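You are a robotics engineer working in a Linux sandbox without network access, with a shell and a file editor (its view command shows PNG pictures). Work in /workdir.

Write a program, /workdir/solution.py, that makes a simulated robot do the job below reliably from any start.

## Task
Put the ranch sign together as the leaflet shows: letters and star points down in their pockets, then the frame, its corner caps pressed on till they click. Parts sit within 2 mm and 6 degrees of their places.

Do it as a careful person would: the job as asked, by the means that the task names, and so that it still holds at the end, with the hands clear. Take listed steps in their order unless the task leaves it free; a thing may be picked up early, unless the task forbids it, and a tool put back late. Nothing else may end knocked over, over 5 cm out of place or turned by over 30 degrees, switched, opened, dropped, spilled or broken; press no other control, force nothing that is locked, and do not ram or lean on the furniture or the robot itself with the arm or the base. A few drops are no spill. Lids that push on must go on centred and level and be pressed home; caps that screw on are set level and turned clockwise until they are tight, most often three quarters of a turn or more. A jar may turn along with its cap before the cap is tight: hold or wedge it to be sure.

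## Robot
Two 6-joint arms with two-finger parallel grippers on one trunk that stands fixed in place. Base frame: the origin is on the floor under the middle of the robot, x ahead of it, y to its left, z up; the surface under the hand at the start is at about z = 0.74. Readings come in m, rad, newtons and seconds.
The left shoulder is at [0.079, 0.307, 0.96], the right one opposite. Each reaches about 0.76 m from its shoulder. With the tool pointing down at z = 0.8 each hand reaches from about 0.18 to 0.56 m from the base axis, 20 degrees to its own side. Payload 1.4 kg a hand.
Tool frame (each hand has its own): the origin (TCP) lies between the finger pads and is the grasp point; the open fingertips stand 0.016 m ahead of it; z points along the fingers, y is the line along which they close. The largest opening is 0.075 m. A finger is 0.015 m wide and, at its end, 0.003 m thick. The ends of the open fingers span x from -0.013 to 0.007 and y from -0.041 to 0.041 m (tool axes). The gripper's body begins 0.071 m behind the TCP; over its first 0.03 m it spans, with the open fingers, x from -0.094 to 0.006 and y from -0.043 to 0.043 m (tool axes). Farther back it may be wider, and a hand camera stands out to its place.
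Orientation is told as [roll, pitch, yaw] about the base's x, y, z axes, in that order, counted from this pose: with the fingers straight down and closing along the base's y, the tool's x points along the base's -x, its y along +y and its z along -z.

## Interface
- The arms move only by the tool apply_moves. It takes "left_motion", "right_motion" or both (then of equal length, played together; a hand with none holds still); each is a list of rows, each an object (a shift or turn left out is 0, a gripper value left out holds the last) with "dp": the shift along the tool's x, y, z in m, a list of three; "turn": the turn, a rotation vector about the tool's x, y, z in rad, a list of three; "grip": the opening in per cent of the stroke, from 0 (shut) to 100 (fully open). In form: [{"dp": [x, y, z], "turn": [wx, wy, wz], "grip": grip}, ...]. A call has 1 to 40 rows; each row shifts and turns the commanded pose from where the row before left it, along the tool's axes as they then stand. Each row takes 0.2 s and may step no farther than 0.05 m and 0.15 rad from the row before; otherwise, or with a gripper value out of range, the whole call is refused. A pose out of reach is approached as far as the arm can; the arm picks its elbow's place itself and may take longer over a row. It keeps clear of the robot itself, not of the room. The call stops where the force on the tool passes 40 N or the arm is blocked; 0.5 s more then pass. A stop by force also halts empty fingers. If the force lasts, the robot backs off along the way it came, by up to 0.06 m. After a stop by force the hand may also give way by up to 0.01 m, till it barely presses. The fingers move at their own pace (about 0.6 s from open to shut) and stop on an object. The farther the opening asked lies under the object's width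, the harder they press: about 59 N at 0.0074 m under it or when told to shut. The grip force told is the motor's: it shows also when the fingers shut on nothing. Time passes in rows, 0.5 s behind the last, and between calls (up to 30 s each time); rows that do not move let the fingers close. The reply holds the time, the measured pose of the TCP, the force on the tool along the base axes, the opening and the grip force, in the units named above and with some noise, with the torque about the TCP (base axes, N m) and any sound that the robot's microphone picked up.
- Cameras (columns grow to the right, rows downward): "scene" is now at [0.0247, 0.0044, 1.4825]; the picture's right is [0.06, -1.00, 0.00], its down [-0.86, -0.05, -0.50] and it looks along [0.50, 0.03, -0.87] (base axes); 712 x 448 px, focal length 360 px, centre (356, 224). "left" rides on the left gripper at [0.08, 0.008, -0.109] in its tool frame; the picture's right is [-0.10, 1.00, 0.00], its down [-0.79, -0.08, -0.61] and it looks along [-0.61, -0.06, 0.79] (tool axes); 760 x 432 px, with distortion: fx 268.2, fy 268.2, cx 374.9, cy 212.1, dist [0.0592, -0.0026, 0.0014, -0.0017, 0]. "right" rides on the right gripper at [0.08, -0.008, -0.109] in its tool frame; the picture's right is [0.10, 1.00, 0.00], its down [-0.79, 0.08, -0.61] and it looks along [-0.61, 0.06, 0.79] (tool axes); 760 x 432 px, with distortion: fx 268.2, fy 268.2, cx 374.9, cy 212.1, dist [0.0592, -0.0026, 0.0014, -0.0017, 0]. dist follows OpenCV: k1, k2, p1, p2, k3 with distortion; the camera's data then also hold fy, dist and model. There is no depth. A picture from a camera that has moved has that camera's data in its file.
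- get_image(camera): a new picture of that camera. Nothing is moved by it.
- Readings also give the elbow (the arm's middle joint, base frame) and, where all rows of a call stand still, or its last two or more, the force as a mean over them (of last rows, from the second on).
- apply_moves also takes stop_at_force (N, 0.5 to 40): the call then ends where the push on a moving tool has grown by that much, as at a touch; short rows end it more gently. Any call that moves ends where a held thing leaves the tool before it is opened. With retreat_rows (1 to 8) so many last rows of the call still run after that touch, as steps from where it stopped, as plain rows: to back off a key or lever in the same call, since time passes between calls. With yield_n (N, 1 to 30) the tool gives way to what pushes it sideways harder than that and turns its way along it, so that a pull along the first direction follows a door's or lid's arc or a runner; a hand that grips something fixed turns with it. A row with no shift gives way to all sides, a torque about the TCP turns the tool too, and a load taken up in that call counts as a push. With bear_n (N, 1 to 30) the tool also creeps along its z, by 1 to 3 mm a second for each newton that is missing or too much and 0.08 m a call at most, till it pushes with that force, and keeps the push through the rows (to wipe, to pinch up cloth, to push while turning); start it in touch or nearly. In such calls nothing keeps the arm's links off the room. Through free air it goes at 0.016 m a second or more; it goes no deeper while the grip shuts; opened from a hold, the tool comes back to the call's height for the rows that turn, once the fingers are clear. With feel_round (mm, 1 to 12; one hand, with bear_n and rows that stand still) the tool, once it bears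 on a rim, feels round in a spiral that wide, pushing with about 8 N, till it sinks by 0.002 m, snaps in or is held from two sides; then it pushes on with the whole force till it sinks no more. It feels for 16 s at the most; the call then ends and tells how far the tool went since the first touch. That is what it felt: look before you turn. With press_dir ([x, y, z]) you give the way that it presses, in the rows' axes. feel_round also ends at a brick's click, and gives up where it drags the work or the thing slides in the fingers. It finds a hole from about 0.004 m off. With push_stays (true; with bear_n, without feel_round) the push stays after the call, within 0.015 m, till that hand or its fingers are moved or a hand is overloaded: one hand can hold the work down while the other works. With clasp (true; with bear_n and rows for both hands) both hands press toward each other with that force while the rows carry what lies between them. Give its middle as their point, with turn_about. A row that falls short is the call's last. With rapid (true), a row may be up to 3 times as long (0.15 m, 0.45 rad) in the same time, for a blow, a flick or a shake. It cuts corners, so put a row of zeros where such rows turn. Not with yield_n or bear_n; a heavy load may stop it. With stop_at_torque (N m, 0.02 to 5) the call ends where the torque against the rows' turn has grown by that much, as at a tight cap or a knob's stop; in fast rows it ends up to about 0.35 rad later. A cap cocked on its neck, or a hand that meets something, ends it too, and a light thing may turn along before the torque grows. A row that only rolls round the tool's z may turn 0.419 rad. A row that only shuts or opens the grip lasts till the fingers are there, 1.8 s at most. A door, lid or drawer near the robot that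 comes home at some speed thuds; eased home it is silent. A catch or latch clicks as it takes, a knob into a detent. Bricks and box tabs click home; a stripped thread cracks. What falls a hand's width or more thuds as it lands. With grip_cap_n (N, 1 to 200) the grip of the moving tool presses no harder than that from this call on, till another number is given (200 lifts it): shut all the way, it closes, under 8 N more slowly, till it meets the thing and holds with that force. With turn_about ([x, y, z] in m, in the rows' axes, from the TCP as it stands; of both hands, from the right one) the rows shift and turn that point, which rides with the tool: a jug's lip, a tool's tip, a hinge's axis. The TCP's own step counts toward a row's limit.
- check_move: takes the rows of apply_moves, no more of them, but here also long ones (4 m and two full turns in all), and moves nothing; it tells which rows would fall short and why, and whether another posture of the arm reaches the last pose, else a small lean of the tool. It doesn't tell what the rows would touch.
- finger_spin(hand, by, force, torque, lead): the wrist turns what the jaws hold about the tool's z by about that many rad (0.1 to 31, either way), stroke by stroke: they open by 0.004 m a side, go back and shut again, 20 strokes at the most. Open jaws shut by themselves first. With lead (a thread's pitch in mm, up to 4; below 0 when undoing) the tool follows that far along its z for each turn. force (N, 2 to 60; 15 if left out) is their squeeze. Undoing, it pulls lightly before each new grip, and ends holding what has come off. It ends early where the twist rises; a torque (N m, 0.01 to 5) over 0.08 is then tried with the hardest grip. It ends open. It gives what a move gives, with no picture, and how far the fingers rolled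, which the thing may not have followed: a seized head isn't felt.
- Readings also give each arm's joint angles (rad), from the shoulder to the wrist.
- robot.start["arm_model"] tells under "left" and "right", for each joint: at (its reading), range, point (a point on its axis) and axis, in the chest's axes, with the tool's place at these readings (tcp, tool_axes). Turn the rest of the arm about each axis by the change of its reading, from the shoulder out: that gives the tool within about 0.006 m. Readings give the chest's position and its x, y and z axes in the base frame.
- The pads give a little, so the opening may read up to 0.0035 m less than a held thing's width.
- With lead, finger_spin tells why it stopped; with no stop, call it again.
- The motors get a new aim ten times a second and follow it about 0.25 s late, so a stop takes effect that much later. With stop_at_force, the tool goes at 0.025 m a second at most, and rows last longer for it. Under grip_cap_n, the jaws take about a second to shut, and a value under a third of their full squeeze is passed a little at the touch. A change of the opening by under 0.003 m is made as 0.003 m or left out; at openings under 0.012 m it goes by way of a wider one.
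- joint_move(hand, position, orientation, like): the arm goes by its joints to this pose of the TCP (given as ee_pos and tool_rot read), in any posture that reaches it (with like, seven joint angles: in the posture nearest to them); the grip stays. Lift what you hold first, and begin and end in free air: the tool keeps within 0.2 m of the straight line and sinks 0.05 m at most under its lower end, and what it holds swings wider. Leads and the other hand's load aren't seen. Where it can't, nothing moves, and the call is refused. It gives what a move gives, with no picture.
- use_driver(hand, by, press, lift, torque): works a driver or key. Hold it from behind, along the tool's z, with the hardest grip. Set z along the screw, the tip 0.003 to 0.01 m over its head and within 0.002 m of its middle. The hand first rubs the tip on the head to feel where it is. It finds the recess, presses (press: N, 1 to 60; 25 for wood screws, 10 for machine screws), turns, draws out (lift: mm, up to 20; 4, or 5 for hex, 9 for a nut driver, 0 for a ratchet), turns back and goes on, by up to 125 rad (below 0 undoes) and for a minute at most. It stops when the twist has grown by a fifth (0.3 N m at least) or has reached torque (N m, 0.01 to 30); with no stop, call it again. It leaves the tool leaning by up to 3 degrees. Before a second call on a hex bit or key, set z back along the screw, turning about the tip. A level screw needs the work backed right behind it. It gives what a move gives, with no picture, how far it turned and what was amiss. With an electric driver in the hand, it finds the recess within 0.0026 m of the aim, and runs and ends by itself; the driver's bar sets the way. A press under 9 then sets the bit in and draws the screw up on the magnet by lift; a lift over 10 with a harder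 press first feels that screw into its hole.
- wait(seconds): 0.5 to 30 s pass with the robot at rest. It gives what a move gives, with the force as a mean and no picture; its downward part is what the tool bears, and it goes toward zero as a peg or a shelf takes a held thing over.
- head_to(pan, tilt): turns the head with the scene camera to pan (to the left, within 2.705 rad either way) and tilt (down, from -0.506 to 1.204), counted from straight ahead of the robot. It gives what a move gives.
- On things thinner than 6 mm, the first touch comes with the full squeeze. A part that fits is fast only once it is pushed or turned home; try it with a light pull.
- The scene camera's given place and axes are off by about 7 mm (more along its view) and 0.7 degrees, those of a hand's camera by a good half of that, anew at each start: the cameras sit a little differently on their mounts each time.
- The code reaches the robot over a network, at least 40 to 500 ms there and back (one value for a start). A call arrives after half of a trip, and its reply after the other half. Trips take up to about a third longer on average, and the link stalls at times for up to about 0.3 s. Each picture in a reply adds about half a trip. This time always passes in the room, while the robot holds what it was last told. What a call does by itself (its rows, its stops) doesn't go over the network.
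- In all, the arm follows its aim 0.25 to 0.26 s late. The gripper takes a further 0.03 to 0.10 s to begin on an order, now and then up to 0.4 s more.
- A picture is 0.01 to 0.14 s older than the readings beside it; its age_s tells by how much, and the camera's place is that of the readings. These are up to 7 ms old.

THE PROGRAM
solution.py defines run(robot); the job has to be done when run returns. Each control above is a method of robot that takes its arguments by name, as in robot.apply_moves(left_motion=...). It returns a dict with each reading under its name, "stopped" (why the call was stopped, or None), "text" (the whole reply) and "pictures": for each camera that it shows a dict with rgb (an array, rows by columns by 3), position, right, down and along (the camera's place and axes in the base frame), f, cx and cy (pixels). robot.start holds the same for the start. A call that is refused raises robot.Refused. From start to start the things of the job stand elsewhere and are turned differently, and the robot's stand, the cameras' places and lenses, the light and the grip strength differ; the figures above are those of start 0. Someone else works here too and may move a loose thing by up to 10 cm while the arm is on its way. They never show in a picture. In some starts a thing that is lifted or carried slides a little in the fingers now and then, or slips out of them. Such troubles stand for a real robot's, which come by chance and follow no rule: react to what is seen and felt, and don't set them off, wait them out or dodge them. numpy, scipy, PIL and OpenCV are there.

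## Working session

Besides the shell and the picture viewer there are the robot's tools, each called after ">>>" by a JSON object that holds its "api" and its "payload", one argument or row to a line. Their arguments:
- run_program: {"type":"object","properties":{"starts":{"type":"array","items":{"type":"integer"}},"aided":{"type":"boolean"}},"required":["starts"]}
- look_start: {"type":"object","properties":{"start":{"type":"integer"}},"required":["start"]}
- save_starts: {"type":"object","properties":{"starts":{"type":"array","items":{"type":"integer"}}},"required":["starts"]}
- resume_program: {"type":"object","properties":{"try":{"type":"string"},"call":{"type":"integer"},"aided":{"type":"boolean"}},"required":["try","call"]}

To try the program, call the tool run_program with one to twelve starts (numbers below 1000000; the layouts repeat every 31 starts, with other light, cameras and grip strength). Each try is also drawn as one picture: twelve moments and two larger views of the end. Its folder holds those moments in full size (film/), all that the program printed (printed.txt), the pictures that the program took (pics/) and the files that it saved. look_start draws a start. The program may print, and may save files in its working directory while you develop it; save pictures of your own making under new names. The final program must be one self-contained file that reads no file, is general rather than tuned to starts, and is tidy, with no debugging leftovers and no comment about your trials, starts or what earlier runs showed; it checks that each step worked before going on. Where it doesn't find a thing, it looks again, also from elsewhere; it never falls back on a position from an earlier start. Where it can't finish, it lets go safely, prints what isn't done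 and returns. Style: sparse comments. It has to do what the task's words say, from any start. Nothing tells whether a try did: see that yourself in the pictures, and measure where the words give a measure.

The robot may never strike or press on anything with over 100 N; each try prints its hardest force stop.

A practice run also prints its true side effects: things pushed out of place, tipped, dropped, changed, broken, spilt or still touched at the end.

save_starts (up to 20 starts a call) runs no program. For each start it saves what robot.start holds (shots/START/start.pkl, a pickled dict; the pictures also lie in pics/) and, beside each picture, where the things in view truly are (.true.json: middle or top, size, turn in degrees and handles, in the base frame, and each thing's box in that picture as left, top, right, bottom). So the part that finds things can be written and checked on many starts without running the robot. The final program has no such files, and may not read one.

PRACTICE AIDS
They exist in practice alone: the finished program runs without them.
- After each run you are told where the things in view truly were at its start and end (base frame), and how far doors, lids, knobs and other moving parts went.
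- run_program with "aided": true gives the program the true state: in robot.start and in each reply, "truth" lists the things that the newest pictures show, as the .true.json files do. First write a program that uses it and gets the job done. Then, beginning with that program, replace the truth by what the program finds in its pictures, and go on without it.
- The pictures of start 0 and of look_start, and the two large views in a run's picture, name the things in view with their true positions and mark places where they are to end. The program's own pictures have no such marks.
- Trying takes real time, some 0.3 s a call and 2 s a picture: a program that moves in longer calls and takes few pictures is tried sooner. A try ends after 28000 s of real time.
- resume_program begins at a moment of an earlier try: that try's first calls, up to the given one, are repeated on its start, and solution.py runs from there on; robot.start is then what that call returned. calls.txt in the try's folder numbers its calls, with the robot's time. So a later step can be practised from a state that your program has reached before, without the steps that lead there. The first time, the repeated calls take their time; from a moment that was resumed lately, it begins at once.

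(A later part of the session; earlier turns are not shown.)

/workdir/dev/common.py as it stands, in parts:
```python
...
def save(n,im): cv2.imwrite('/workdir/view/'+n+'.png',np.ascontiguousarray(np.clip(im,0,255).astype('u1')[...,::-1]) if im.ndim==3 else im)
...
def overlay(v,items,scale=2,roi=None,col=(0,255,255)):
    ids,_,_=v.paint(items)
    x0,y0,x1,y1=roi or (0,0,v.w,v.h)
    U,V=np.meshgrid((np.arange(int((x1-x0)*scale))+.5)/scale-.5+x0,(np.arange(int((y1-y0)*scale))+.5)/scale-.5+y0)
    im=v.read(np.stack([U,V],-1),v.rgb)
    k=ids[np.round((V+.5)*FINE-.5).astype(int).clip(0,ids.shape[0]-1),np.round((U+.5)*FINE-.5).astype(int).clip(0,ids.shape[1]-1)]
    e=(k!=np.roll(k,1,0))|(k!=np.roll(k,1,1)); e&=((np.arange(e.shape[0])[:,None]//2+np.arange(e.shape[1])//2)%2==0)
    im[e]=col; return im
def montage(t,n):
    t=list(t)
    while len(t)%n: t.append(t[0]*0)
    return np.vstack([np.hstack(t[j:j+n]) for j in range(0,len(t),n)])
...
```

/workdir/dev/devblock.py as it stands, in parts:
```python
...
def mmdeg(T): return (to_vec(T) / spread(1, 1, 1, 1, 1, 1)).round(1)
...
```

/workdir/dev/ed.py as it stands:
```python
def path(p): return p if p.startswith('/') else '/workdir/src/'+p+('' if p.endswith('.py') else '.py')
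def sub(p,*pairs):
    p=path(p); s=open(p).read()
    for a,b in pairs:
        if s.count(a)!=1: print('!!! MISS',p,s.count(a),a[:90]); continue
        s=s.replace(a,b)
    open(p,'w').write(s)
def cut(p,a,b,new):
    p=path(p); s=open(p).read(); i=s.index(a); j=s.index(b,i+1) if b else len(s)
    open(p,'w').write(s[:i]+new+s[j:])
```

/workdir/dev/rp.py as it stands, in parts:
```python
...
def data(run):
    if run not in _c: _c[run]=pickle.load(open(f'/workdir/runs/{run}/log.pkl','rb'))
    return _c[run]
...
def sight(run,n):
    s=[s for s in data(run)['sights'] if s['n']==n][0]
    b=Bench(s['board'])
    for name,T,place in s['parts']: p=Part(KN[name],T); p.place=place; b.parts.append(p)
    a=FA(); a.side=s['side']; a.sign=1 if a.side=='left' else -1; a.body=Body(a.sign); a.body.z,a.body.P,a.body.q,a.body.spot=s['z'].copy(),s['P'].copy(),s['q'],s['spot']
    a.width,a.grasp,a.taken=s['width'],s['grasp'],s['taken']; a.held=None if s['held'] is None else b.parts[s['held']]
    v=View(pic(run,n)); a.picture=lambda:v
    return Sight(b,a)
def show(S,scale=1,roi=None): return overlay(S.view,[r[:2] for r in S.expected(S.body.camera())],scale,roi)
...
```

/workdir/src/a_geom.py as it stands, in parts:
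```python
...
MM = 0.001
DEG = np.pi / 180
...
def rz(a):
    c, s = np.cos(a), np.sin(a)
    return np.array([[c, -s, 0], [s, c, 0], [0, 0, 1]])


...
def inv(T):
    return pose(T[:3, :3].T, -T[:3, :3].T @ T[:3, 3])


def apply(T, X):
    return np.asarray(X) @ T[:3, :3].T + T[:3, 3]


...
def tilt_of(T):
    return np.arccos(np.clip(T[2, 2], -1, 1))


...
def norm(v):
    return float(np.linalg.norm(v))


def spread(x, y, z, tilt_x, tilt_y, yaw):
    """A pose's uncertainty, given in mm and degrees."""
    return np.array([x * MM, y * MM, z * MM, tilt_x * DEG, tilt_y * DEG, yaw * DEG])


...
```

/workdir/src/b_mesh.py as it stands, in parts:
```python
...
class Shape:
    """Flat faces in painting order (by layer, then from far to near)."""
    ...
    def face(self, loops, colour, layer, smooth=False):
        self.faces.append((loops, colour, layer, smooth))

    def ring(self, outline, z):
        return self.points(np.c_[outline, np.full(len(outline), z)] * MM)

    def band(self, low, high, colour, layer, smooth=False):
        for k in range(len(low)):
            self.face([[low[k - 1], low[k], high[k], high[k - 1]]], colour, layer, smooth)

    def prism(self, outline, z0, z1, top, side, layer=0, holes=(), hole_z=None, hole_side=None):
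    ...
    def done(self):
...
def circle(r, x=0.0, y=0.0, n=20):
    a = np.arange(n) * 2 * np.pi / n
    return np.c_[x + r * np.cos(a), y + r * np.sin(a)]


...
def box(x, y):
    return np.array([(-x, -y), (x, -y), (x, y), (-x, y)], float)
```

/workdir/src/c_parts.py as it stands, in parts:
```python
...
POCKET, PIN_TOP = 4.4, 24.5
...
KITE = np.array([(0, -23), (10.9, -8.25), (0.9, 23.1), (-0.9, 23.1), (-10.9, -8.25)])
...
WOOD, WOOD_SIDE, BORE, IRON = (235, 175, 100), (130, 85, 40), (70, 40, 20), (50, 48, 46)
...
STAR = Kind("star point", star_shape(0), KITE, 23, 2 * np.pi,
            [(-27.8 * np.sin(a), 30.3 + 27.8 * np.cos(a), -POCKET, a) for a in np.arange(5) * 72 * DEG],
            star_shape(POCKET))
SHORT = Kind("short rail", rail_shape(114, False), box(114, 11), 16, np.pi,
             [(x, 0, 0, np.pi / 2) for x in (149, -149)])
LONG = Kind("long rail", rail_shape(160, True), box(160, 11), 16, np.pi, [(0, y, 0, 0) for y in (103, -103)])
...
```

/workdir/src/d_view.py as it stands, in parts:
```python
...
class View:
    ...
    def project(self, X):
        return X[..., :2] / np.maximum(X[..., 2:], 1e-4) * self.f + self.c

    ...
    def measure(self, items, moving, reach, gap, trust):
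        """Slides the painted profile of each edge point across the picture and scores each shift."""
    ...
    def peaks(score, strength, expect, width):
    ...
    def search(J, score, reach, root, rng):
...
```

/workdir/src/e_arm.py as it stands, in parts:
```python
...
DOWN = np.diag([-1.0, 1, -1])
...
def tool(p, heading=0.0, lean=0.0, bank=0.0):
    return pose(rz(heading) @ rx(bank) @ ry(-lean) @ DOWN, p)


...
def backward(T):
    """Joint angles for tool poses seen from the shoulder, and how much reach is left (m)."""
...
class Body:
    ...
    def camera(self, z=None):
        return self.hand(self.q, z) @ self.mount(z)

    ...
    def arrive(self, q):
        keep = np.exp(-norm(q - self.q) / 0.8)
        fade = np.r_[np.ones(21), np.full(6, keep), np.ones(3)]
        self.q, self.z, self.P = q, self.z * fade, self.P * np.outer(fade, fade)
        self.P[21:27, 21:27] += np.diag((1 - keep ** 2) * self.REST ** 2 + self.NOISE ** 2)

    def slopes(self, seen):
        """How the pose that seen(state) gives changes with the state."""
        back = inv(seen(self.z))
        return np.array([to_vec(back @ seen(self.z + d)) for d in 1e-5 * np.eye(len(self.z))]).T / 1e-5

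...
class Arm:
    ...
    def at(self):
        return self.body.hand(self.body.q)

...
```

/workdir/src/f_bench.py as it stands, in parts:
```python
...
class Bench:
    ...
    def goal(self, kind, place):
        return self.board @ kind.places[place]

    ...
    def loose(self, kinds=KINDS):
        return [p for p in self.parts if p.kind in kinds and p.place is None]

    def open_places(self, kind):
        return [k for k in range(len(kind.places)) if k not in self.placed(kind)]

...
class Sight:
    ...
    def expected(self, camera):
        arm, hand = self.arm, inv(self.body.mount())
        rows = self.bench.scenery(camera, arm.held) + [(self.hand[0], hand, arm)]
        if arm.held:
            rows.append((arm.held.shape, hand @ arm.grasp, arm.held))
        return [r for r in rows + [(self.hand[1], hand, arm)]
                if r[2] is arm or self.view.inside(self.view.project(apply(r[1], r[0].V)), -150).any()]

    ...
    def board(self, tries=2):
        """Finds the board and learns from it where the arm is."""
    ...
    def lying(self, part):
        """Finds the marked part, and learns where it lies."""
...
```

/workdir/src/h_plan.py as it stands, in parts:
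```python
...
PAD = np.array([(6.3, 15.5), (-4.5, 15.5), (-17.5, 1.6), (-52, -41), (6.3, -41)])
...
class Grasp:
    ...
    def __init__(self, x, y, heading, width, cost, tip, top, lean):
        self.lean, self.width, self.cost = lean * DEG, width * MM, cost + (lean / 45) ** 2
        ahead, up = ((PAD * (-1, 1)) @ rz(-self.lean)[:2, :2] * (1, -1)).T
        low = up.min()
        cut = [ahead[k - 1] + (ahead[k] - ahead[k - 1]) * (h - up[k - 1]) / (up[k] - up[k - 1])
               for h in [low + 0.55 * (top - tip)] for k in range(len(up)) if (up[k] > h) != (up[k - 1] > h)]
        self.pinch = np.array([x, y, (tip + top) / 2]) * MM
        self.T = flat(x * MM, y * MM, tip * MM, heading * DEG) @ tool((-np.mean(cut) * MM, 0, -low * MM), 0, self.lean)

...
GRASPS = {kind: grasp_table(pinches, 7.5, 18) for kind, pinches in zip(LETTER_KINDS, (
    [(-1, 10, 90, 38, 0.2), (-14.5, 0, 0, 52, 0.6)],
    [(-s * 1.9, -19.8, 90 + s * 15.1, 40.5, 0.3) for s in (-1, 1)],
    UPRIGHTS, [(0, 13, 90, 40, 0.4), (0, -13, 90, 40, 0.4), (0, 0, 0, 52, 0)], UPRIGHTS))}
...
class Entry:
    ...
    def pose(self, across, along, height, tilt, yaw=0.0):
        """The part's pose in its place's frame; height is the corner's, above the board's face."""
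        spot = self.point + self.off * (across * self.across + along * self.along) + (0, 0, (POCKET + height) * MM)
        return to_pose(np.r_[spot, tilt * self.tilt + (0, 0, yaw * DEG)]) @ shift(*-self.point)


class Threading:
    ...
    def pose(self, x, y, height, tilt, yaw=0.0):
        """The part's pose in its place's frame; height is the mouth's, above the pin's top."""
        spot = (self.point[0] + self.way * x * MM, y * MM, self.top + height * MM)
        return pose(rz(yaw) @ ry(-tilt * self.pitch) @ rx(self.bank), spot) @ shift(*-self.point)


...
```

View /workdir/view/a.png

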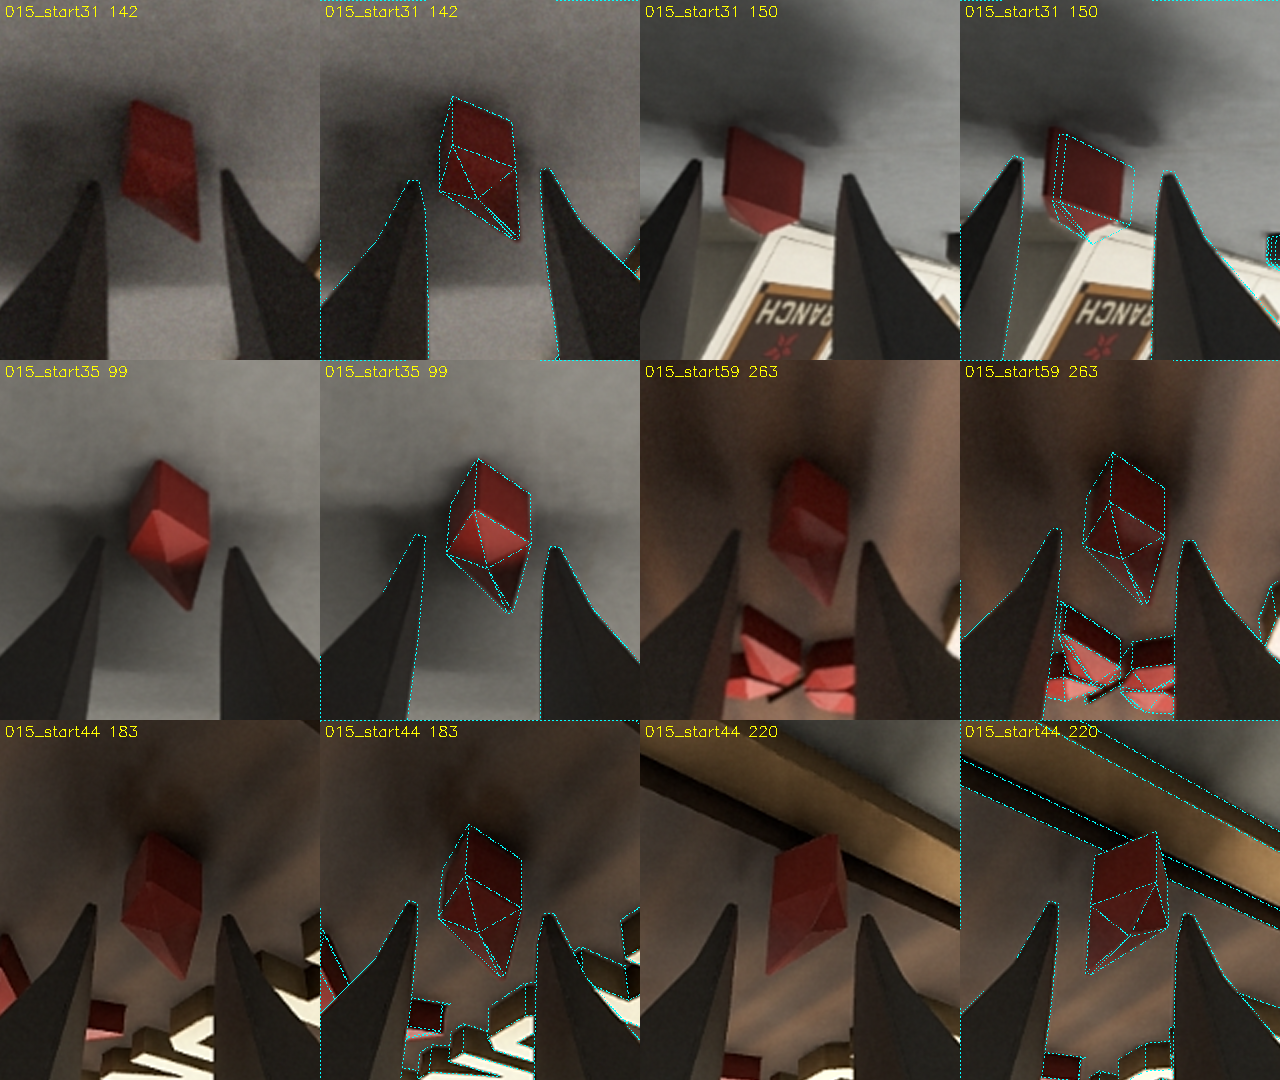

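```bash
cd /workdir/dev; python - <<'E'
from rp import *
for g in GRASPS[STAR][:18]:
    P=apply(g.T,np.insert(PAD,1,0,1)*MM)[:3]
    x=g.T[:3,0].copy(); x[2]=0; x/=norm(x)
    c=[np.array([s*10.9,-8.25,0])*MM@x for s in(-1,1)]
    print(round(g.lean/DEG),g.pinch*1e3,'pad (along toolx, z)',[(round(1e3*p@x,1),round(1e3*p[2],1)) for p in P],'shoulders',np.round(np.array(c)*1e3,1),'tip',round(23.1*x[1],1))
S=sight('015_start35',99); part=[p for p in S.bench.parts if p.kind is STAR and norm((p.T-S.arm.at)[:3,3])<.04][0]
print(mmdeg(inv(part.T)@S.arm.at), apply(inv(S.arm.at)@part.T,np.c_[KITE,np.full(5,9)]*MM)*1e3)
E
```

```text
-30 [ 1.7 -2.8 13. ] pad (along toolx, z) [(np.float64(20.2), np.float64(15.3)), (np.float64(10.8), np.float64(9.9)), (np.float64(-7.4), np.float64(15.4))] shoulders [11.2  4.5] tip -22.0
-15 [ 1.7 -2.8 13. ] pad (along toolx, z) [(np.float64(15.2), np.float64(12.3)), (np.float64(4.8), np.float64(9.5)), (np.float64(-11.4), np.float64(19.5))] shoulders [11.2  4.5] tip -22.0
0 [ 1.7 -2.8 13. ] pad (along toolx, z) [(np.float64(9.6), np.float64(9.0)), (np.float64(-1.2), np.float64(9.0)), (np.float64(-14.2), np.float64(22.9))] shoulders [11.2  4.5] tip -22.0
10 [ 1.7 -2.8 13. ] pad (along toolx, z) [(np.float64(5.2), np.float64(8.7)), (np.float64(-5.4), np.float64(10.6)), (np.float64(-15.8), np.float64(26.5))] shoulders [11.2  4.5] tip -22.0
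20 [ 1.7 -2.8 13. ] pad (along toolx, z) [(np.float64(1.1), np.float64(8.4)), (np.float64(-9.1), np.float64(12.1)), (np.float64(-16.5), np.float64(29.6))] shoulders [11.2  4.5] tip -22.0
28 [ 1.7 -2.8 13. ] pad (along toolx, z) [(np.float64(-0.6), np.float64(8.2)), (np.float64(-10.1), np.float64(13.2)), (np.float64(-15.1), np.float64(31.6))] shoulders [11.2  4.5] tip -22.0
35 [ 1.7 -2.8 13. ] pad (along toolx, z) [(np.float64(0.2), np.float64(8.0)), (np.float64(-8.6), np.float64(14.2)), (np.float64(-11.3), np.float64(33.0))] shoulders [11.2  4.5] tip -22.0
41 [ 1.7  -2.8  11.75] pad (along toolx, z) [(np.float64(6.9), np.float64(5.3)), (np.float64(-1.2), np.float64(12.4)), (np.float64(-1.9), np.float64(31.4))] shoulders [11.2  4.5] tip -22.0
46 [ 1.7  -2.8  11.75] pad (along toolx, z) [(np.float64(21.0), np.float64(5.2)), (np.float64(13.5), np.float64(13.0)), (np.float64(14.5), np.float64(32.0))] shoulders [11.2  4.5] tip -22.0
-30 [ 1.7 -2.8 13. ] pad (along toolx, z) [(np.float64(15.9), np.float64(15.3)), (np.float64(6.5), np.float64(9.9)), (np.float64(-11.7), np.float64(15.4))] shoulders [-11.2  -4.5] tip 22.0
-15 [ 1.7 -2.8 13. ] pad (along toolx, z) [(np.float64(10.9), np.float64(12.3)), (np.float64(0.5), np.float64(9.5)), (np.float64(-15.7), np.float64(19.5))] shoulders [-11.2  -4.5] tip 22.0
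0 [ 1.7 -2.8 13. ] pad (along toolx, z) [(np.float64(5.3), np.float64(9.0)), (np.float64(-5.5), np.float64(9.0)), (np.float64(-18.5), np.float64(22.9))] shoulders [-11.2  -4.5] tip 22.0
10 [ 1.7 -2.8 13. ] pad (along toolx, z) [(np.float64(0.9), np.float64(8.7)), (np.float64(-9.7), np.float64(10.6)), (np.float64(-20.1), np.float64(26.5))] shoulders [-11.2  -4.5] tip 22.0
20 [ 1.7 -2.8 13. ] pad (along toolx, z) [(np.float64(-3.2), np.float64(8.4)), (np.float64(-13.4), np.float64(12.1)), (np.float64(-20.8), np.float64(29.6))] shoulders [-11.2  -4.5] tip 22.0
28 [ 1.7 -2.8 13. ] pad (along toolx, z) [(np.float64(-4.9), np.float64(8.2)), (np.float64(-14.4), np.float64(13.2)), (np.float64(-19.4), np.float64(31.6))] shoulders [-11.2  -4.5] tip 22.0
35 [ 1.7 -2.8 13. ] pad (along toolx, z) [(np.float64(-4.1), np.float64(8.0)), (np.float64(-12.9), np.float64(14.2)), (np.float64(-15.6), np.float64(33.0))] shoulders [-11.2  -4.5] tip 22.0
41 [ 1.7  -2.8  11.75] pad (along toolx, z) [(np.float64(2.6), np.float64(5.3)), (np.float64(-5.5), np.float64(12.4)), (np.float64(-6.2), np.float64(31.4))] shoulders [-11.2  -4.5] tip 22.0
46 [ 1.7  -2.8  11.75] pad (along toolx, z) [(np.float64(16.7), np.float64(5.2)), (np.float64(9.2), np.float64(13.0)), (np.float64(10.2), np.float64(32.0))] shoulders [-11.2  -4.5] tip 22.0
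[  1.9  -0.4  25.  -95.9 131.9  16.9] [[ 26.169   -5.1526   7.523 ]
 [  9.813  -10.9734  13.4367]
 [-15.3221   8.2059  22.5584]
 [-14.7995   9.9182  22.3714]
 [ 16.1415   9.7644  11.1708]]
```

```bash
cd /workdir/dev; cat > g1.py <<'E'
from rp import *
rows=[]
for run in sorted(os.path.basename(r) for r in glob.glob('/workdir/runs/'+sys.argv[1])):
    D=data(run); L=D['log']
    for s in D['sights']:
        if s['by']!='take': continue
        S=sight(run,s['n']); a=S.arm
        part=min(S.bench.loose(),key=lambda p:norm((p.T-a.at)[:3,3]))
        if part.kind is not STAR or not S.lying(part): continue
        k=[k for k in range(s['n'],s['n']+3) if 'grip_cap_n' in L[k]['args']]
        if not k: continue
        r=L[k[0]-1]['reply']
        if L[k[0]-1]['name']!='get_image':
            R=Rotation.from_euler('xyz',r[a.side+'_tool_rot']).as_matrix()@DOWN; a.body.arrive(backward(pose(R,r[a.side+'_ee_pos']-a.body.shoulder))[0])
        G=inv(a.at)@part.T; sh=[apply(G,np.array([(x,-8.25,z) for z in(16.8,13,9)])*MM)*1e3 for x in(-10.9,10.9)]
        tip=apply(G,np.array((0,23,13))*MM)*1e3; c=min(sh,key=lambda c:norm(c[1]-tip))if 0 else min(sh,key=lambda c:abs(c[1][0]-tip[0]))
        rows.append((round(6.3-c[0][0],1) if tip[0]<0 else 99,run[-2:],s['n'],round(tilt_of(a.at@pose(DOWN))/DEG),c[:,[0,2]].round(1).tolist(),round(L[k[0]]['reply'][a.side+'_gripper_width']*1e3,1)))
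for r in sorted(rows): print(*r)
E
python g1.py '015_*'
```

```text
-3.9 55 157 28 [[10.2, 5.6], [12.1, 9.0], [14.0, 12.5]] 0.0
-3.2 44 228 28 [[9.5, 6.4], [11.3, 9.7], [13.1, 13.2]] 4.0
-1.1 35 99 20 [[7.4, 6.2], [8.7, 9.8], [10.1, 13.5]] 12.0
-1.1 44 212 20 [[7.4, 6.3], [8.7, 9.9], [10.0, 13.6]] 3.8
-0.8 31 116 20 [[7.1, 7.3], [8.4, 10.9], [9.8, 14.6]] 19.2
-0.8 44 183 20 [[7.1, 5.9], [8.3, 9.5], [9.7, 13.3]] 14.8
-0.8 44 220 20 [[7.1, 6.1], [8.4, 9.7], [9.7, 13.4]] 14.6
-0.5 44 205 28 [[6.8, 5.3], [8.5, 8.6], [10.4, 12.2]] 0.0
-0.4 31 142 20 [[6.7, 7.0], [7.9, 10.6], [9.3, 14.4]] 0.0
-0.4 59 263 20 [[6.7, 6.7], [8.0, 10.3], [9.4, 14.0]] 0.0
0.1 59 199 28 [[6.2, 5.1], [8.0, 8.5], [9.9, 12.0]] 19.1
0.7 43 107 20 [[5.6, 7.2], [6.9, 10.8], [8.3, 14.5]] 19.1
1.1 35 162 20 [[5.2, 5.8], [6.5, 9.4], [7.8, 13.2]] 19.4
1.1 44 197 28 [[5.2, 4.2], [6.9, 7.6], [8.8, 11.1]] 5.4
1.2 55 127 20 [[5.1, 6.0], [6.4, 9.5], [7.7, 13.3]] 19.2
1.9 31 169 10 [[4.4, 8.7], [5.1, 12.5], [5.8, 16.4]] 19.2
1.9 55 88 10 [[4.4, 6.8], [5.1, 10.5], [5.7, 14.4]] 19.2
2.0 59 229 35 [[4.3, 6.5], [6.4, 9.6], [8.7, 12.9]] 19.1
2.1 44 153 20 [[4.2, 5.8], [5.5, 9.4], [6.9, 13.1]] 19.2
2.2 31 201 10 [[4.1, 8.2], [4.8, 11.9], [5.5, 15.9]] 19.2
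2.2 43 138 10 [[4.1, 9.8], [4.8, 13.5], [5.4, 17.5]] 19.2
2.3 35 119 10 [[4.0, 7.3], [4.6, 11.0], [5.3, 14.9]] 19.2
2.4 55 100 10 [[3.9, 7.5], [4.6, 11.3], [5.2, 15.2]] 19.2
3.5 35 107 10 [[2.8, 8.3], [3.4, 12.1], [4.1, 16.0]] 19.2
5.0 44 111 0 [[1.3, 6.4], [1.3, 10.2], [1.3, 14.2]] 19.2
6.2 59 241 0 [[0.1, 7.4], [0.0, 11.2], [0.0, 15.2]] 19.4
6.5 44 141 15 [[-0.2, 9.2], [-1.2, 12.8], [-2.2, 16.7]] 19.2
7.6 44 242 15 [[-1.3, 6.9], [-2.3, 10.6], [-3.4, 14.5]] 19.2
7.7 59 81 15 [[-1.4, 9.0], [-2.4, 12.7], [-3.4, 16.5]] 19.4
13.5 43 119 30 [[-7.2, 5.7], [-9.1, 9.0], [-11.1, 12.4]] 19.5
99 31 130 0 [[-3.2, 7.4], [-3.2, 11.2], [-3.2, 15.2]] 19.2
99 31 150 46 [[-16.3, 23.4], [-13.5, 26.1], [-10.7, 28.9]] 0.0
99 31 158 0 [[-3.8, 6.1], [-3.8, 9.9], [-3.8, 13.9]] 19.4
99 31 187 42 [[-2.4, 11.9], [0.1, 14.8], [2.8, 17.8]] 18.6
99 35 87 0 [[-2.5, 8.3], [-2.5, 12.1], [-2.5, 16.1]] 19.4
99 35 131 10 [[-0.7, 9.5], [0.0, 13.3], [0.7, 17.2]] 19.4
99 35 143 20 [[1.1, 9.1], [2.4, 12.7], [3.8, 16.4]] 19.2
99 43 93 10 [[0.0, 10.3], [0.7, 14.0], [1.4, 18.0]] 19.2
99 43 158 10 [[-0.3, 8.4], [0.3, 12.1], [1.0, 16.1]] 19.2
99 43 170 10 [[-1.5, 10.5], [-0.9, 14.3], [-0.2, 18.2]] 19.2
99 44 87 30 [[-9.9, 2.3], [-11.8, 5.6], [-13.8, 9.1]] 19.4
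99 44 99 20 [[1.7, 7.1], [3.0, 10.6], [4.4, 14.4]] 19.2
99 44 173 28 [[1.8, 9.3], [3.6, 12.7], [5.5, 16.2]] 19.2
99 55 76 15 [[-7.2, 8.4], [-8.2, 12.1], [-9.2, 16.0]] 19.5
99 59 97 28 [[2.0, 8.0], [3.8, 11.4], [5.7, 14.9]] 19.1
99 59 127 34 [[1.6, 10.1], [3.8, 13.3], [6.0, 16.6]] 19.1
99 59 157 20 [[1.6, 7.2], [2.9, 10.8], [4.2, 14.6]] 19.1
99 59 187 27 [[1.6, 6.3], [3.3, 9.6], [5.2, 13.2]] 19.1
99 59 253 20 [[1.4, 6.1], [2.6, 9.7], [4.0, 13.5]] 19.4
```

```bash
cd /workdir/dev; python - <<'E'
from ed import *
sub('h_plan',('''        ahead, up = ((PAD * (-1, 1)) @ rz(-self.lean)[:2, :2] * (1, -1)).T
''','''        ahead, _, up = apply(tool((0, 0, 0), 0, self.lean), np.insert(PAD, 1, 0, 1)).T
'''))
E
cd ..; for r in 31 35 55 59 44 43; do awk '/^[0-9]+ /{k=$2} k=="star" && /try|LEFT/' runs/015_start$r/out.txt | sed -E 's/b[01]\.[0-9]+\/[0-9]+ (d[0-9.]+ )?//g; s/.*end/end/; s/tilt 0//' | sed "s/^/$r /" ; done | awk 'NR%2==1 || /LEFT/' | cut -c1-150 | head -75
```

```text
31 end [-0.2 -0.4 1.2 -0.1 0.2 0.2] #135 s0.41/103 off 1.0 [-0.8 -0.2 0.4 -0.1 0.2 0.3] HOME
31 #138 s0.74/151 off 0.7 [-0.4 0.3 1.4 -1. 0.5 0.3]   LEFT True TRUTH z0.764 
31 end [ 2.4 1.9 -0.8 0.3 -0.3 0.2] #174 s0.41/104 off 1.6 [-0.5 1. 0.6 1.3 0.2 0.6] FAIL
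31 #182 s0.75/154 off 1.4 [ 0.2 0.7 0.5 2.2 -0.2 -0.1]   LEFT True TRUTH z0.764 
31 end [ 0.7 3. 0.8 0.8 -0.4 0.3] #211 s0.45/115 off 1.4 [-0. 0.2 1. 1.2 -0.2 -1.2] HOME
31 #214 s0.66/136 off 1.4 [ 0.5 1. 0.1 1.7 0. -0.1]   LEFT True TRUTH z0.764 
35 end [ 0.5 -0.6 1.7 -0.4 0. -0.2] #92 s0.72/182 off 0.6 [ 0.7 0.3 0.9 -0.5 -1.2 0. ] HOME
35 #95 s0.87/200 off 0.8 [ 0. -0.4 0.5 -1.4 1.5 -0.3]   LEFT True TRUTH z0.764 
35 end [ 2.1 1.5 0.6 0.4 0. -0.1] #112 s0.35/88 off 1.1 [ 0.3 1.1 0.2 0.3 -0.5 -0.6] HOME
35 #115 s0.66/139 off 1.5 [ 0.1 0.8 0.9 1.2 -0.2 -0.5]   LEFT True TRUTH z0.764 
35 end [ 0.7 3. 0.2 0.6 -0.2 0.1] #124 s0.38/98 off 0.4 [ 0.2 0.2 -0.1 0.4 -0.3 0.7] HOME
35 #127 s0.67/144 off 0.8 [ 0.4 0. 0.8 1.4 -0. 0.4]   LEFT True TRUTH z0.764 
35 end [-0.9 1.3 1.5 0.3 0.2 0.3] #136 s0.41/105 off 1.2 [-0.2 -0.6 0.8 -0.3 0.4 0.9] HOME
35 #139 s0.60/128 off 0.7 [ 0.5 0.3 1.2 -1.1 0.1 -0.3]   LEFT True TRUTH z0.764 
35 end [-1.4 1.8 0.1 0.4 0.2 -0.2] #167 s0.35/98 off 0.5 [ 0. 0.8 -0.1 0.3 0. -0.4] HOME
35 #170 s0.64/144 off 1.3 [0.2 0.4 1. 1.2 0.2 0.1]   LEFT True TRUTH z0.764 
55 end [ 0.1 1.1 -0. -0.1 -0.3 0.1] #81 s0.37/94 off 0.4 [ 0.3 0. 0. -0.1 -0.2 0.3] HOME
55 #84 s0.47/94 off 0.5 [ 0.5 -0.1 0.3 -0.4 -0.8 0.1]   LEFT True TRUTH z0.764 
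55 end [ 1.3 2.5 -0.2 0.7 0.2 -0.4] #93 s0.34/92 off 0.6 [ 0.2 0.3 0.2 0.9 -0.8 0.4] HOME
55 #96 s0.64/141 off 1.1 [ 0.1 0.5 0.7 1.6 -0.2 0.6]   LEFT True TRUTH z0.764 
55 end [ 1.6 0.7 0. 0.3 0.2 -0.2] #105 s0.38/98 off 1.5 [-1. 2.6 -1.1 1.3 1. -0.2] FAIL
55 end [ 1.2 0.6 0.1 0.5 0.5 -0.4] #115 s0.37/95 off 1.8 [-0.6 2.5 -0.6 1.2 1.2 -0.5] FAIL
55 #123 s0.44/84 off 1.4 [ 0.3 0.7 0.9 0.3 -0.2 1.5]   LEFT True TRUTH z0.764 
55 end [ 0.9 1.1 2. 0.6 -0.4 0.2] #137 s0.28/74 off 1.0 [ 0.1 0.8 0.6 0.2 0. -0.3] FAIL
55 end [ 0.1 0.5 1.7 0.5 -0.2 0. ] #147 s0.29/76 off 1.1 [-0.1 0.8 0.6 0.2 -0. -0.2] FAIL
59 #89 s0.72/125 off 0.7 [-0.3 0.1 1.2 1.1 0.7 0.1]   LEFT True TRUTH z0.764 
59 end [ 0.3 0.5 0.5 0.4 -0.1 -0. ] #107 s0.22/47 off 0.7 [-0.4 0. 0.2 0.2 -0.3 0.2] FAIL
59 end [ 0.2 0.7 0.6 0.1 -0.1 0. ] #117 s0.22/48 off 0.7 [-0.4 0.2 0.4 0. -0.4 0.1] FAIL
59 end [ 0.5 0.7 0.8 0.2 -0.1 0.4] #137 s0.21/52 off 1.2 [-0.4 -0.6 0.5 0.3 -0.1 0.8] FAIL
59 end [ 0.6 0.5 1.2 0.2 -0.1 0.3] #147 s0.19/46 off 1.1 [-0.4 -0.4 0.5 0.3 -0.1 0.9] FAIL
59 end [ 0.8 -0.2 1.9 0.1 -0.1 0. ] #167 s0.28/67 off 0.8 [ 0.3 0. 0.9 -0.4 -0.5 -0.4] FAIL
59 end [ 0.5 -0.5 1.3 0.1 -0.2 0. ] #177 s0.24/58 off 0.9 [ 0.3 0.2 1.1 -0.5 -0.5 -0.6] FAIL
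59 #195 s0.74/172 off 1.4 [ 0.2 -0.1 1.3 -0.8 0.3 1. ]   LEFT True TRUTH z0.764 
59 end [ 0.2 0.3 1.1 -0. -0.2 -0.2] #209 s0.40/98 off 2.0 [-0.5 0.9 0.7 0.1 0.5 3.5] FAIL
59 end [ 0.1 0.3 0.1 0.2 0.1 -0.3] #219 s0.36/93 off 1.6 [-0.3 0.2 0.2 0.3 0.4 3.4] FAIL
59 #237 s0.77/159 off 1.2 [-0.1 0.4 0.9 0.6 0.9 0.6]   LEFT True TRUTH z0.764 
59 #249 s0.54/102 off 1.3 [-0.2 0.9 0.8 1. -0.3 -0.4]   LEFT True TRUTH z0.764 
44 #95 s0.96/150 off 0.3 [-0.1 -0.1 0.5 -0.2 0.2 -0.5]   LEFT True TRUTH z0.764 
44 #107 s0.64/139 off 1.0 [-0.1 -0.2 1. -0.6 -0.5 -0.4]   LEFT True TRUTH z0.764 
44 end [ 0.2 1.7 -0.1 0.6 -0.1 -0.5] #121 s0.57/143 off 1.7 [-0.2 2.3 -0.9 2.4 0.1 -0.4] FAIL
44 end [-0.3 2. 0.2 0.5 0.2 -0.3] #131 s0.58/145 off 1.7 [-0.1 1.7 0.1 1.5 -0.8 0.1] FAIL
44 #149 s0.80/138 off 0.8 [-0.1 0.5 0.7 0.8 0.5 -0.7]   LEFT True TRUTH z0.764 
44 #163 s0.65/133 off 1.1 [ 0.1 0.7 0.5 1. -0.4 0.7]   LEFT True TRUTH z0.764 
43 #103 s0.90/198 off 0.7 [-0.3 0.2 1.3 -0.9 0.6 -0.2]   LEFT True TRUTH z0.764 
43 #115 s0.70/159 off 1.7 [ 0.4 1.4 0.3 1.5 -1.1 -0.2]   LEFT False TRUTH z0.764 
43 end [-0.7 0.9 -0.1 0.3 0.4 0.4] #150 s0.45/111 off 1.4 [-0.2 1.2 0.4 0.9 0.7 -0.3] HOME
43 #153 s0.70/144 off 1.3 [-0.5 0.7 0.9 1.3 1. -0.5]   LEFT True TRUTH z0.764 
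43 end [-1.1 0.7 1.1 0. -0. 0.2] #163 s0.35/93 off 0.7 [-0.1 -0.3 0.5 -0.5 0.3 0.5] HOME
43 #166 s0.69/149 off 0.6 [ 0.6 0.5 1.2 -1. -0.5 -0.2]   LEFT True TRUTH z0.764 
43 end [ 1.3 -2.3 1.1 -0.5 0. 0.3] #177 s0.36/96 off 1.4 [ 0.6 -0.7 0.7 -0.4 0.1 0.6] HOME
43 #180 s0.73/158 off 1.1 [ 0.5 0.1 1.3 -1.1 -1. -0.1]   LEFT True TRUTH z0.764 
```

```bash
cd /workdir/dev; python - <<'E'
import re,glob,numpy as np
R={}
for f in glob.glob('/workdir/runs/015*/out.txt'):
    for l in open(f):
        m=re.match(r'\d+ (\w+)',l)
        if m: k=m.group(1)
        m=re.search(r's(\d\.\d\d)/\d+ off ([\d.]+) \[([^\]]*)\] +LEFT',l)
        if m and 'tilt 4' not in l and 'tilt 5' not in l: R.setdefault(k,[]).append([float(m.group(1)),float(m.group(2))]+[float(x) for x in m.group(3).split()])
np.set_printoptions(suppress=True,precision=2,linewidth=200)
for k,v in R.items(): v=np.array(v); print(k,len(v),v.mean(0),v.std(0))
E
python - <<'E'
from rp import *
t=[]
for run,n in (('015_start43',115),('015_start31',182),('015_start59',195),('015_start55',123)):
    S=sight(run,n); S.board(); b=S.bench
    part=min(b.loose([STAR]),key=lambda p:norm((p.T-S.arm.at)[:2,3])); part.place=9
    c=S.view.project(apply(inv(S.body.camera())@part.T,np.array([0,0,.01]))).astype(int); roi=(c[0]-53,c[1]-53,c[0]+53,c[1]+53)
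    t+=[overlay(S.view,[],3,roi),show(S,3,roi)]
save('a',montage(t,4))
E
```

```text
R 6 [ 0.83  0.72  0.12 -0.4  -0.82 -0.17 -0.03 -0.12] [0.07 0.21 0.27 0.31 0.31 0.51 0.54 0.2 ]
A 6 [ 0.81  0.6  -0.32  0.03 -0.35  0.07  0.68  0.05] [0.02 0.15 0.27 0.26 0.31 0.11 0.19 0.24]
N 6 [ 0.77  0.63 -0.    0.02 -0.53  0.03 -0.25  0.05] [0.06 0.36 0.17 0.48 0.31 0.14 0.4  0.2 ]
C 6 [ 0.7   0.48 -0.25 -0.12  0.05 -0.05 -0.07 -0.  ] [0.1  0.13 0.22 0.16 0.33 0.43 0.36 0.22]
H 6 [ 0.81  0.75 -0.4  -0.12 -0.2  -0.23  0.2   0.18] [0.03 0.19 0.34 0.27 0.42 0.14 0.51 0.19]
star 24 [0.69 1.03 0.1  0.39 0.84 0.35 0.05 0.04] [0.12 0.36 0.31 0.42 0.36 1.1  0.62 0.52]
short 12 [ 0.91  1.45  0.95  0.12 -0.96  0.1   0.05  0.  ] [0.03 0.45 0.51 0.41 0.61 0.48 0.35 0.14]
long 9 [ 0.85  1.09  0.16  0.12 -0.3  -0.11 -0.24  0.04] [0.06 0.54 0.41 0.36 0.78 0.19 0.18 0.11]
cap 22 [ 0.87  0.68  0.44  0.11  0.02  0.1  -0.05  0.  ] [0.1  0.28 0.4  0.4  0.37 0.19 0.17 0.  ]
```

View /workdir/view/a.png

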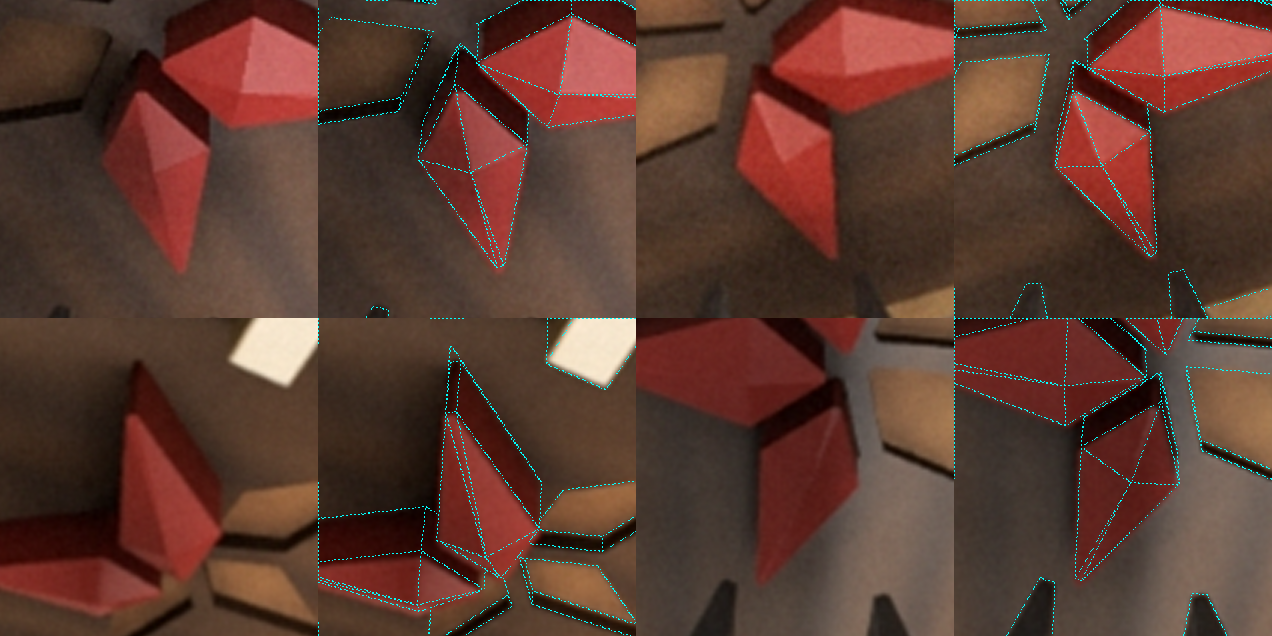

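```bash
cd /workdir/dev; cat > m1.py <<'E'
from rp import *
import re
def seated_sights(pat,word):
    out=[]
    for f in sorted(glob.glob('/workdir/runs/%s/out.txt'%pat)):
        for l in open(f):
            m=re.match(r'\d+ (\w+)',l)
            if m: k=m.group(1)
            m=re.match(r'#(\d+) .*LEFT',l)
            if m and k==word and not re.search('tilt [1-9]',l): out.append((f.split('/')[-2],int(m.group(1))))
    return out
def prep(word,kind):
    D=[]
    for run,n in seated_sights('015*',word):
        S=sight(run,n); S.body.P[21:27, 21:27] += np.diag(spread(1, 1, 1, 0.3, 0.3, 0.3) ** 2); S.board(); b=S.bench
        part=min(b.loose([kind]),key=lambda p:min(norm((p.T-b.goal(kind,k))[:3,3]) for k in b.open_places(kind))); part.place=-1
        rows=S.expected(S.body.camera()); k=[i for i,r in enumerate(rows) if r[2] is part][0]
        D.append((S.view,[r[:2] for r in rows],k))
    return D
def solve(D,make,p0,names,prior):
    p=np.array(p0,float)
    for it in range(4):
        H=np.diag(1/np.array(prior)**2.); g=H@(np.array(p0)-p); sh=make(p).done(); Vs=[(make(p+d).V-sh.V)/.1 for d in .1*np.eye(len(p))]; tot=[]
        for v,items,k in D:
            items=list(items); T=items[k][1]; items[k]=(sh,T)
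            X,n,score,st=v.measure(items,[k],2,1.5,1); off,q,c=v.peaks(score,st,np.zeros(len(X)),1.2)
            P=apply(inv(T),X); A,B=sh.V[sh.edges[:,0]],sh.V[sh.edges[:,1]]; d=B-A
            s=(((P[:,None]-A)*d).sum(-1)/(d*d).sum(-1)).clip(0,1); e=np.linalg.norm(A+s[...,None]*d-P[:,None],axis=-1).argmin(1); s=s[np.arange(len(e)),e][:,None]
            Js=v.slopes(X,n,T); J=np.array([(Js[:,:3]*((1-s)*dV[sh.edges[e,0]]+s*dV[sh.edges[e,1]])).sum(1) for dV in Vs]).T
            w=q**2/(.16+(4/np.maximum(c,1))**2)/(1+(off/.9)**2)**2/2
            N=Js*spread(.25,.25,.15,.1,.1,.2); W=np.diag(w); W=W-W@N@np.linalg.inv(N.T@W@N+np.eye(6))@N.T@W
            H=H+J.T@W@J; g=g+J.T@W@off; tot.append(((q>.45)&(abs(off)<.6)).mean())
        p=p+np.linalg.solve(H,g); print(round(np.mean(tot),3),dict(zip(names,p.round(2).tolist())))
    print('sd',np.sqrt(np.diag(np.linalg.inv(H))).round(2))
def star(p):
    tail,sx,sy,tx,ty,h,ay,az=p; K=np.array([(0,tail),(sx,sy),(tx,ty),(-tx,ty),(-sx,sy)]); s=Shape()
    low, high, apex = s.ring(K, POCKET), s.ring(K, h), s.ring([(0, ay)], az)[0]
    s.band(low, high, (120, 30, 25), 0)
    for k in range(5): s.face([[high[k - 1], high[k], apex]], (190, 55, 45), 1)
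    return s
def rail(top):
    def make(p):
        half,w,lap,mid,h,hx=p; s, holes = Shape(), [circle(4.4, x) for x in (-hx,hx)]
        for z0,z1, layer in ((0,mid, 0), (mid,h, 2)):
            if (z0 > 0) == top: s.prism(box(half, w), z0, z1, WOOD, WOOD_SIDE, layer, holes, None, BORE)
            else: s.prism(box(lap, w), z0,z1, WOOD, WOOD_SIDE, layer)
        return s
    return make
if __name__=='__main__':
    solve(prep('star',STAR),star,[-23,10.9,-8.25,.9,23.1,16.8,-8.2,22.9],'tail sx sy tx ty h ay az'.split(),[1,.5,1,.4,1,1,1,1])
    solve(prep('short',SHORT),rail(False),[114,11,91.7,8,16,103],'half w lap mid h hx'.split(),[1,.5,1,1,1,.5])
    solve(prep('long',LONG),rail(True),[160,11,137.7,8,16,149],'half w lap mid h hx'.split(),[1,.5,1,1,1,.5])
E
python m1.py
```

```text
0.46 {'tail': -23.3, 'sx': 10.85, 'sy': -8.13, 'tx': 1.01, 'ty': 23.51, 'h': 17.4, 'ay': -8.2, 'az': 22.7}
0.558 {'tail': -23.39, 'sx': 10.83, 'sy': -8.11, 'tx': 1.05, 'ty': 23.62, 'h': 17.52, 'ay': -8.19, 'az': 22.69}
0.573 {'tail': -23.43, 'sx': 10.83, 'sy': -8.1, 'tx': 1.06, 'ty': 23.63, 'h': 17.56, 'ay': -8.19, 'az': 22.72}
0.575 {'tail': -23.45, 'sx': 10.83, 'sy': -8.09, 'tx': 1.07, 'ty': 23.64, 'h': 17.56, 'ay': -8.18, 'az': 22.72}
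sd [0.08 0.02 0.07 0.02 0.09 0.07 0.1  0.11]
0.487 {'half': 113.73, 'w': 10.9, 'lap': 91.35, 'mid': 7.82, 'h': 16.23, 'hx': 103.06}
0.507 {'half': 113.52, 'w': 10.89, 'lap': 91.21, 'mid': 7.81, 'h': 16.3, 'hx': 103.02}
0.526 {'half': 113.4, 'w': 10.88, 'lap': 91.11, 'mid': 7.82, 'h': 16.39, 'hx': 102.97}
0.525 {'half': 113.32, 'w': 10.87, 'lap': 91.03, 'mid': 7.83, 'h': 16.4, 'hx': 102.97}
sd [0.07 0.01 0.07 0.15 0.16 0.11]
0.652 {'half': 160.02, 'w': 10.95, 'lap': 137.7, 'mid': 9.15, 'h': 16.25, 'hx': 149.28}
0.65 {'half': 160.03, 'w': 10.94, 'lap': 137.7, 'mid': 9.48, 'h': 16.34, 'hx': 149.35}
0.641 {'half': 160.02, 'w': 10.94, 'lap': 137.7, 'mid': 9.63, 'h': 16.35, 'hx': 149.42}
0.638 {'half': 160.02, 'w': 10.94, 'lap': 137.7, 'mid': 9.64, 'h': 16.36, 'hx': 149.45}
sd [0.09 0.02 1.   0.54 0.24 0.11]
```

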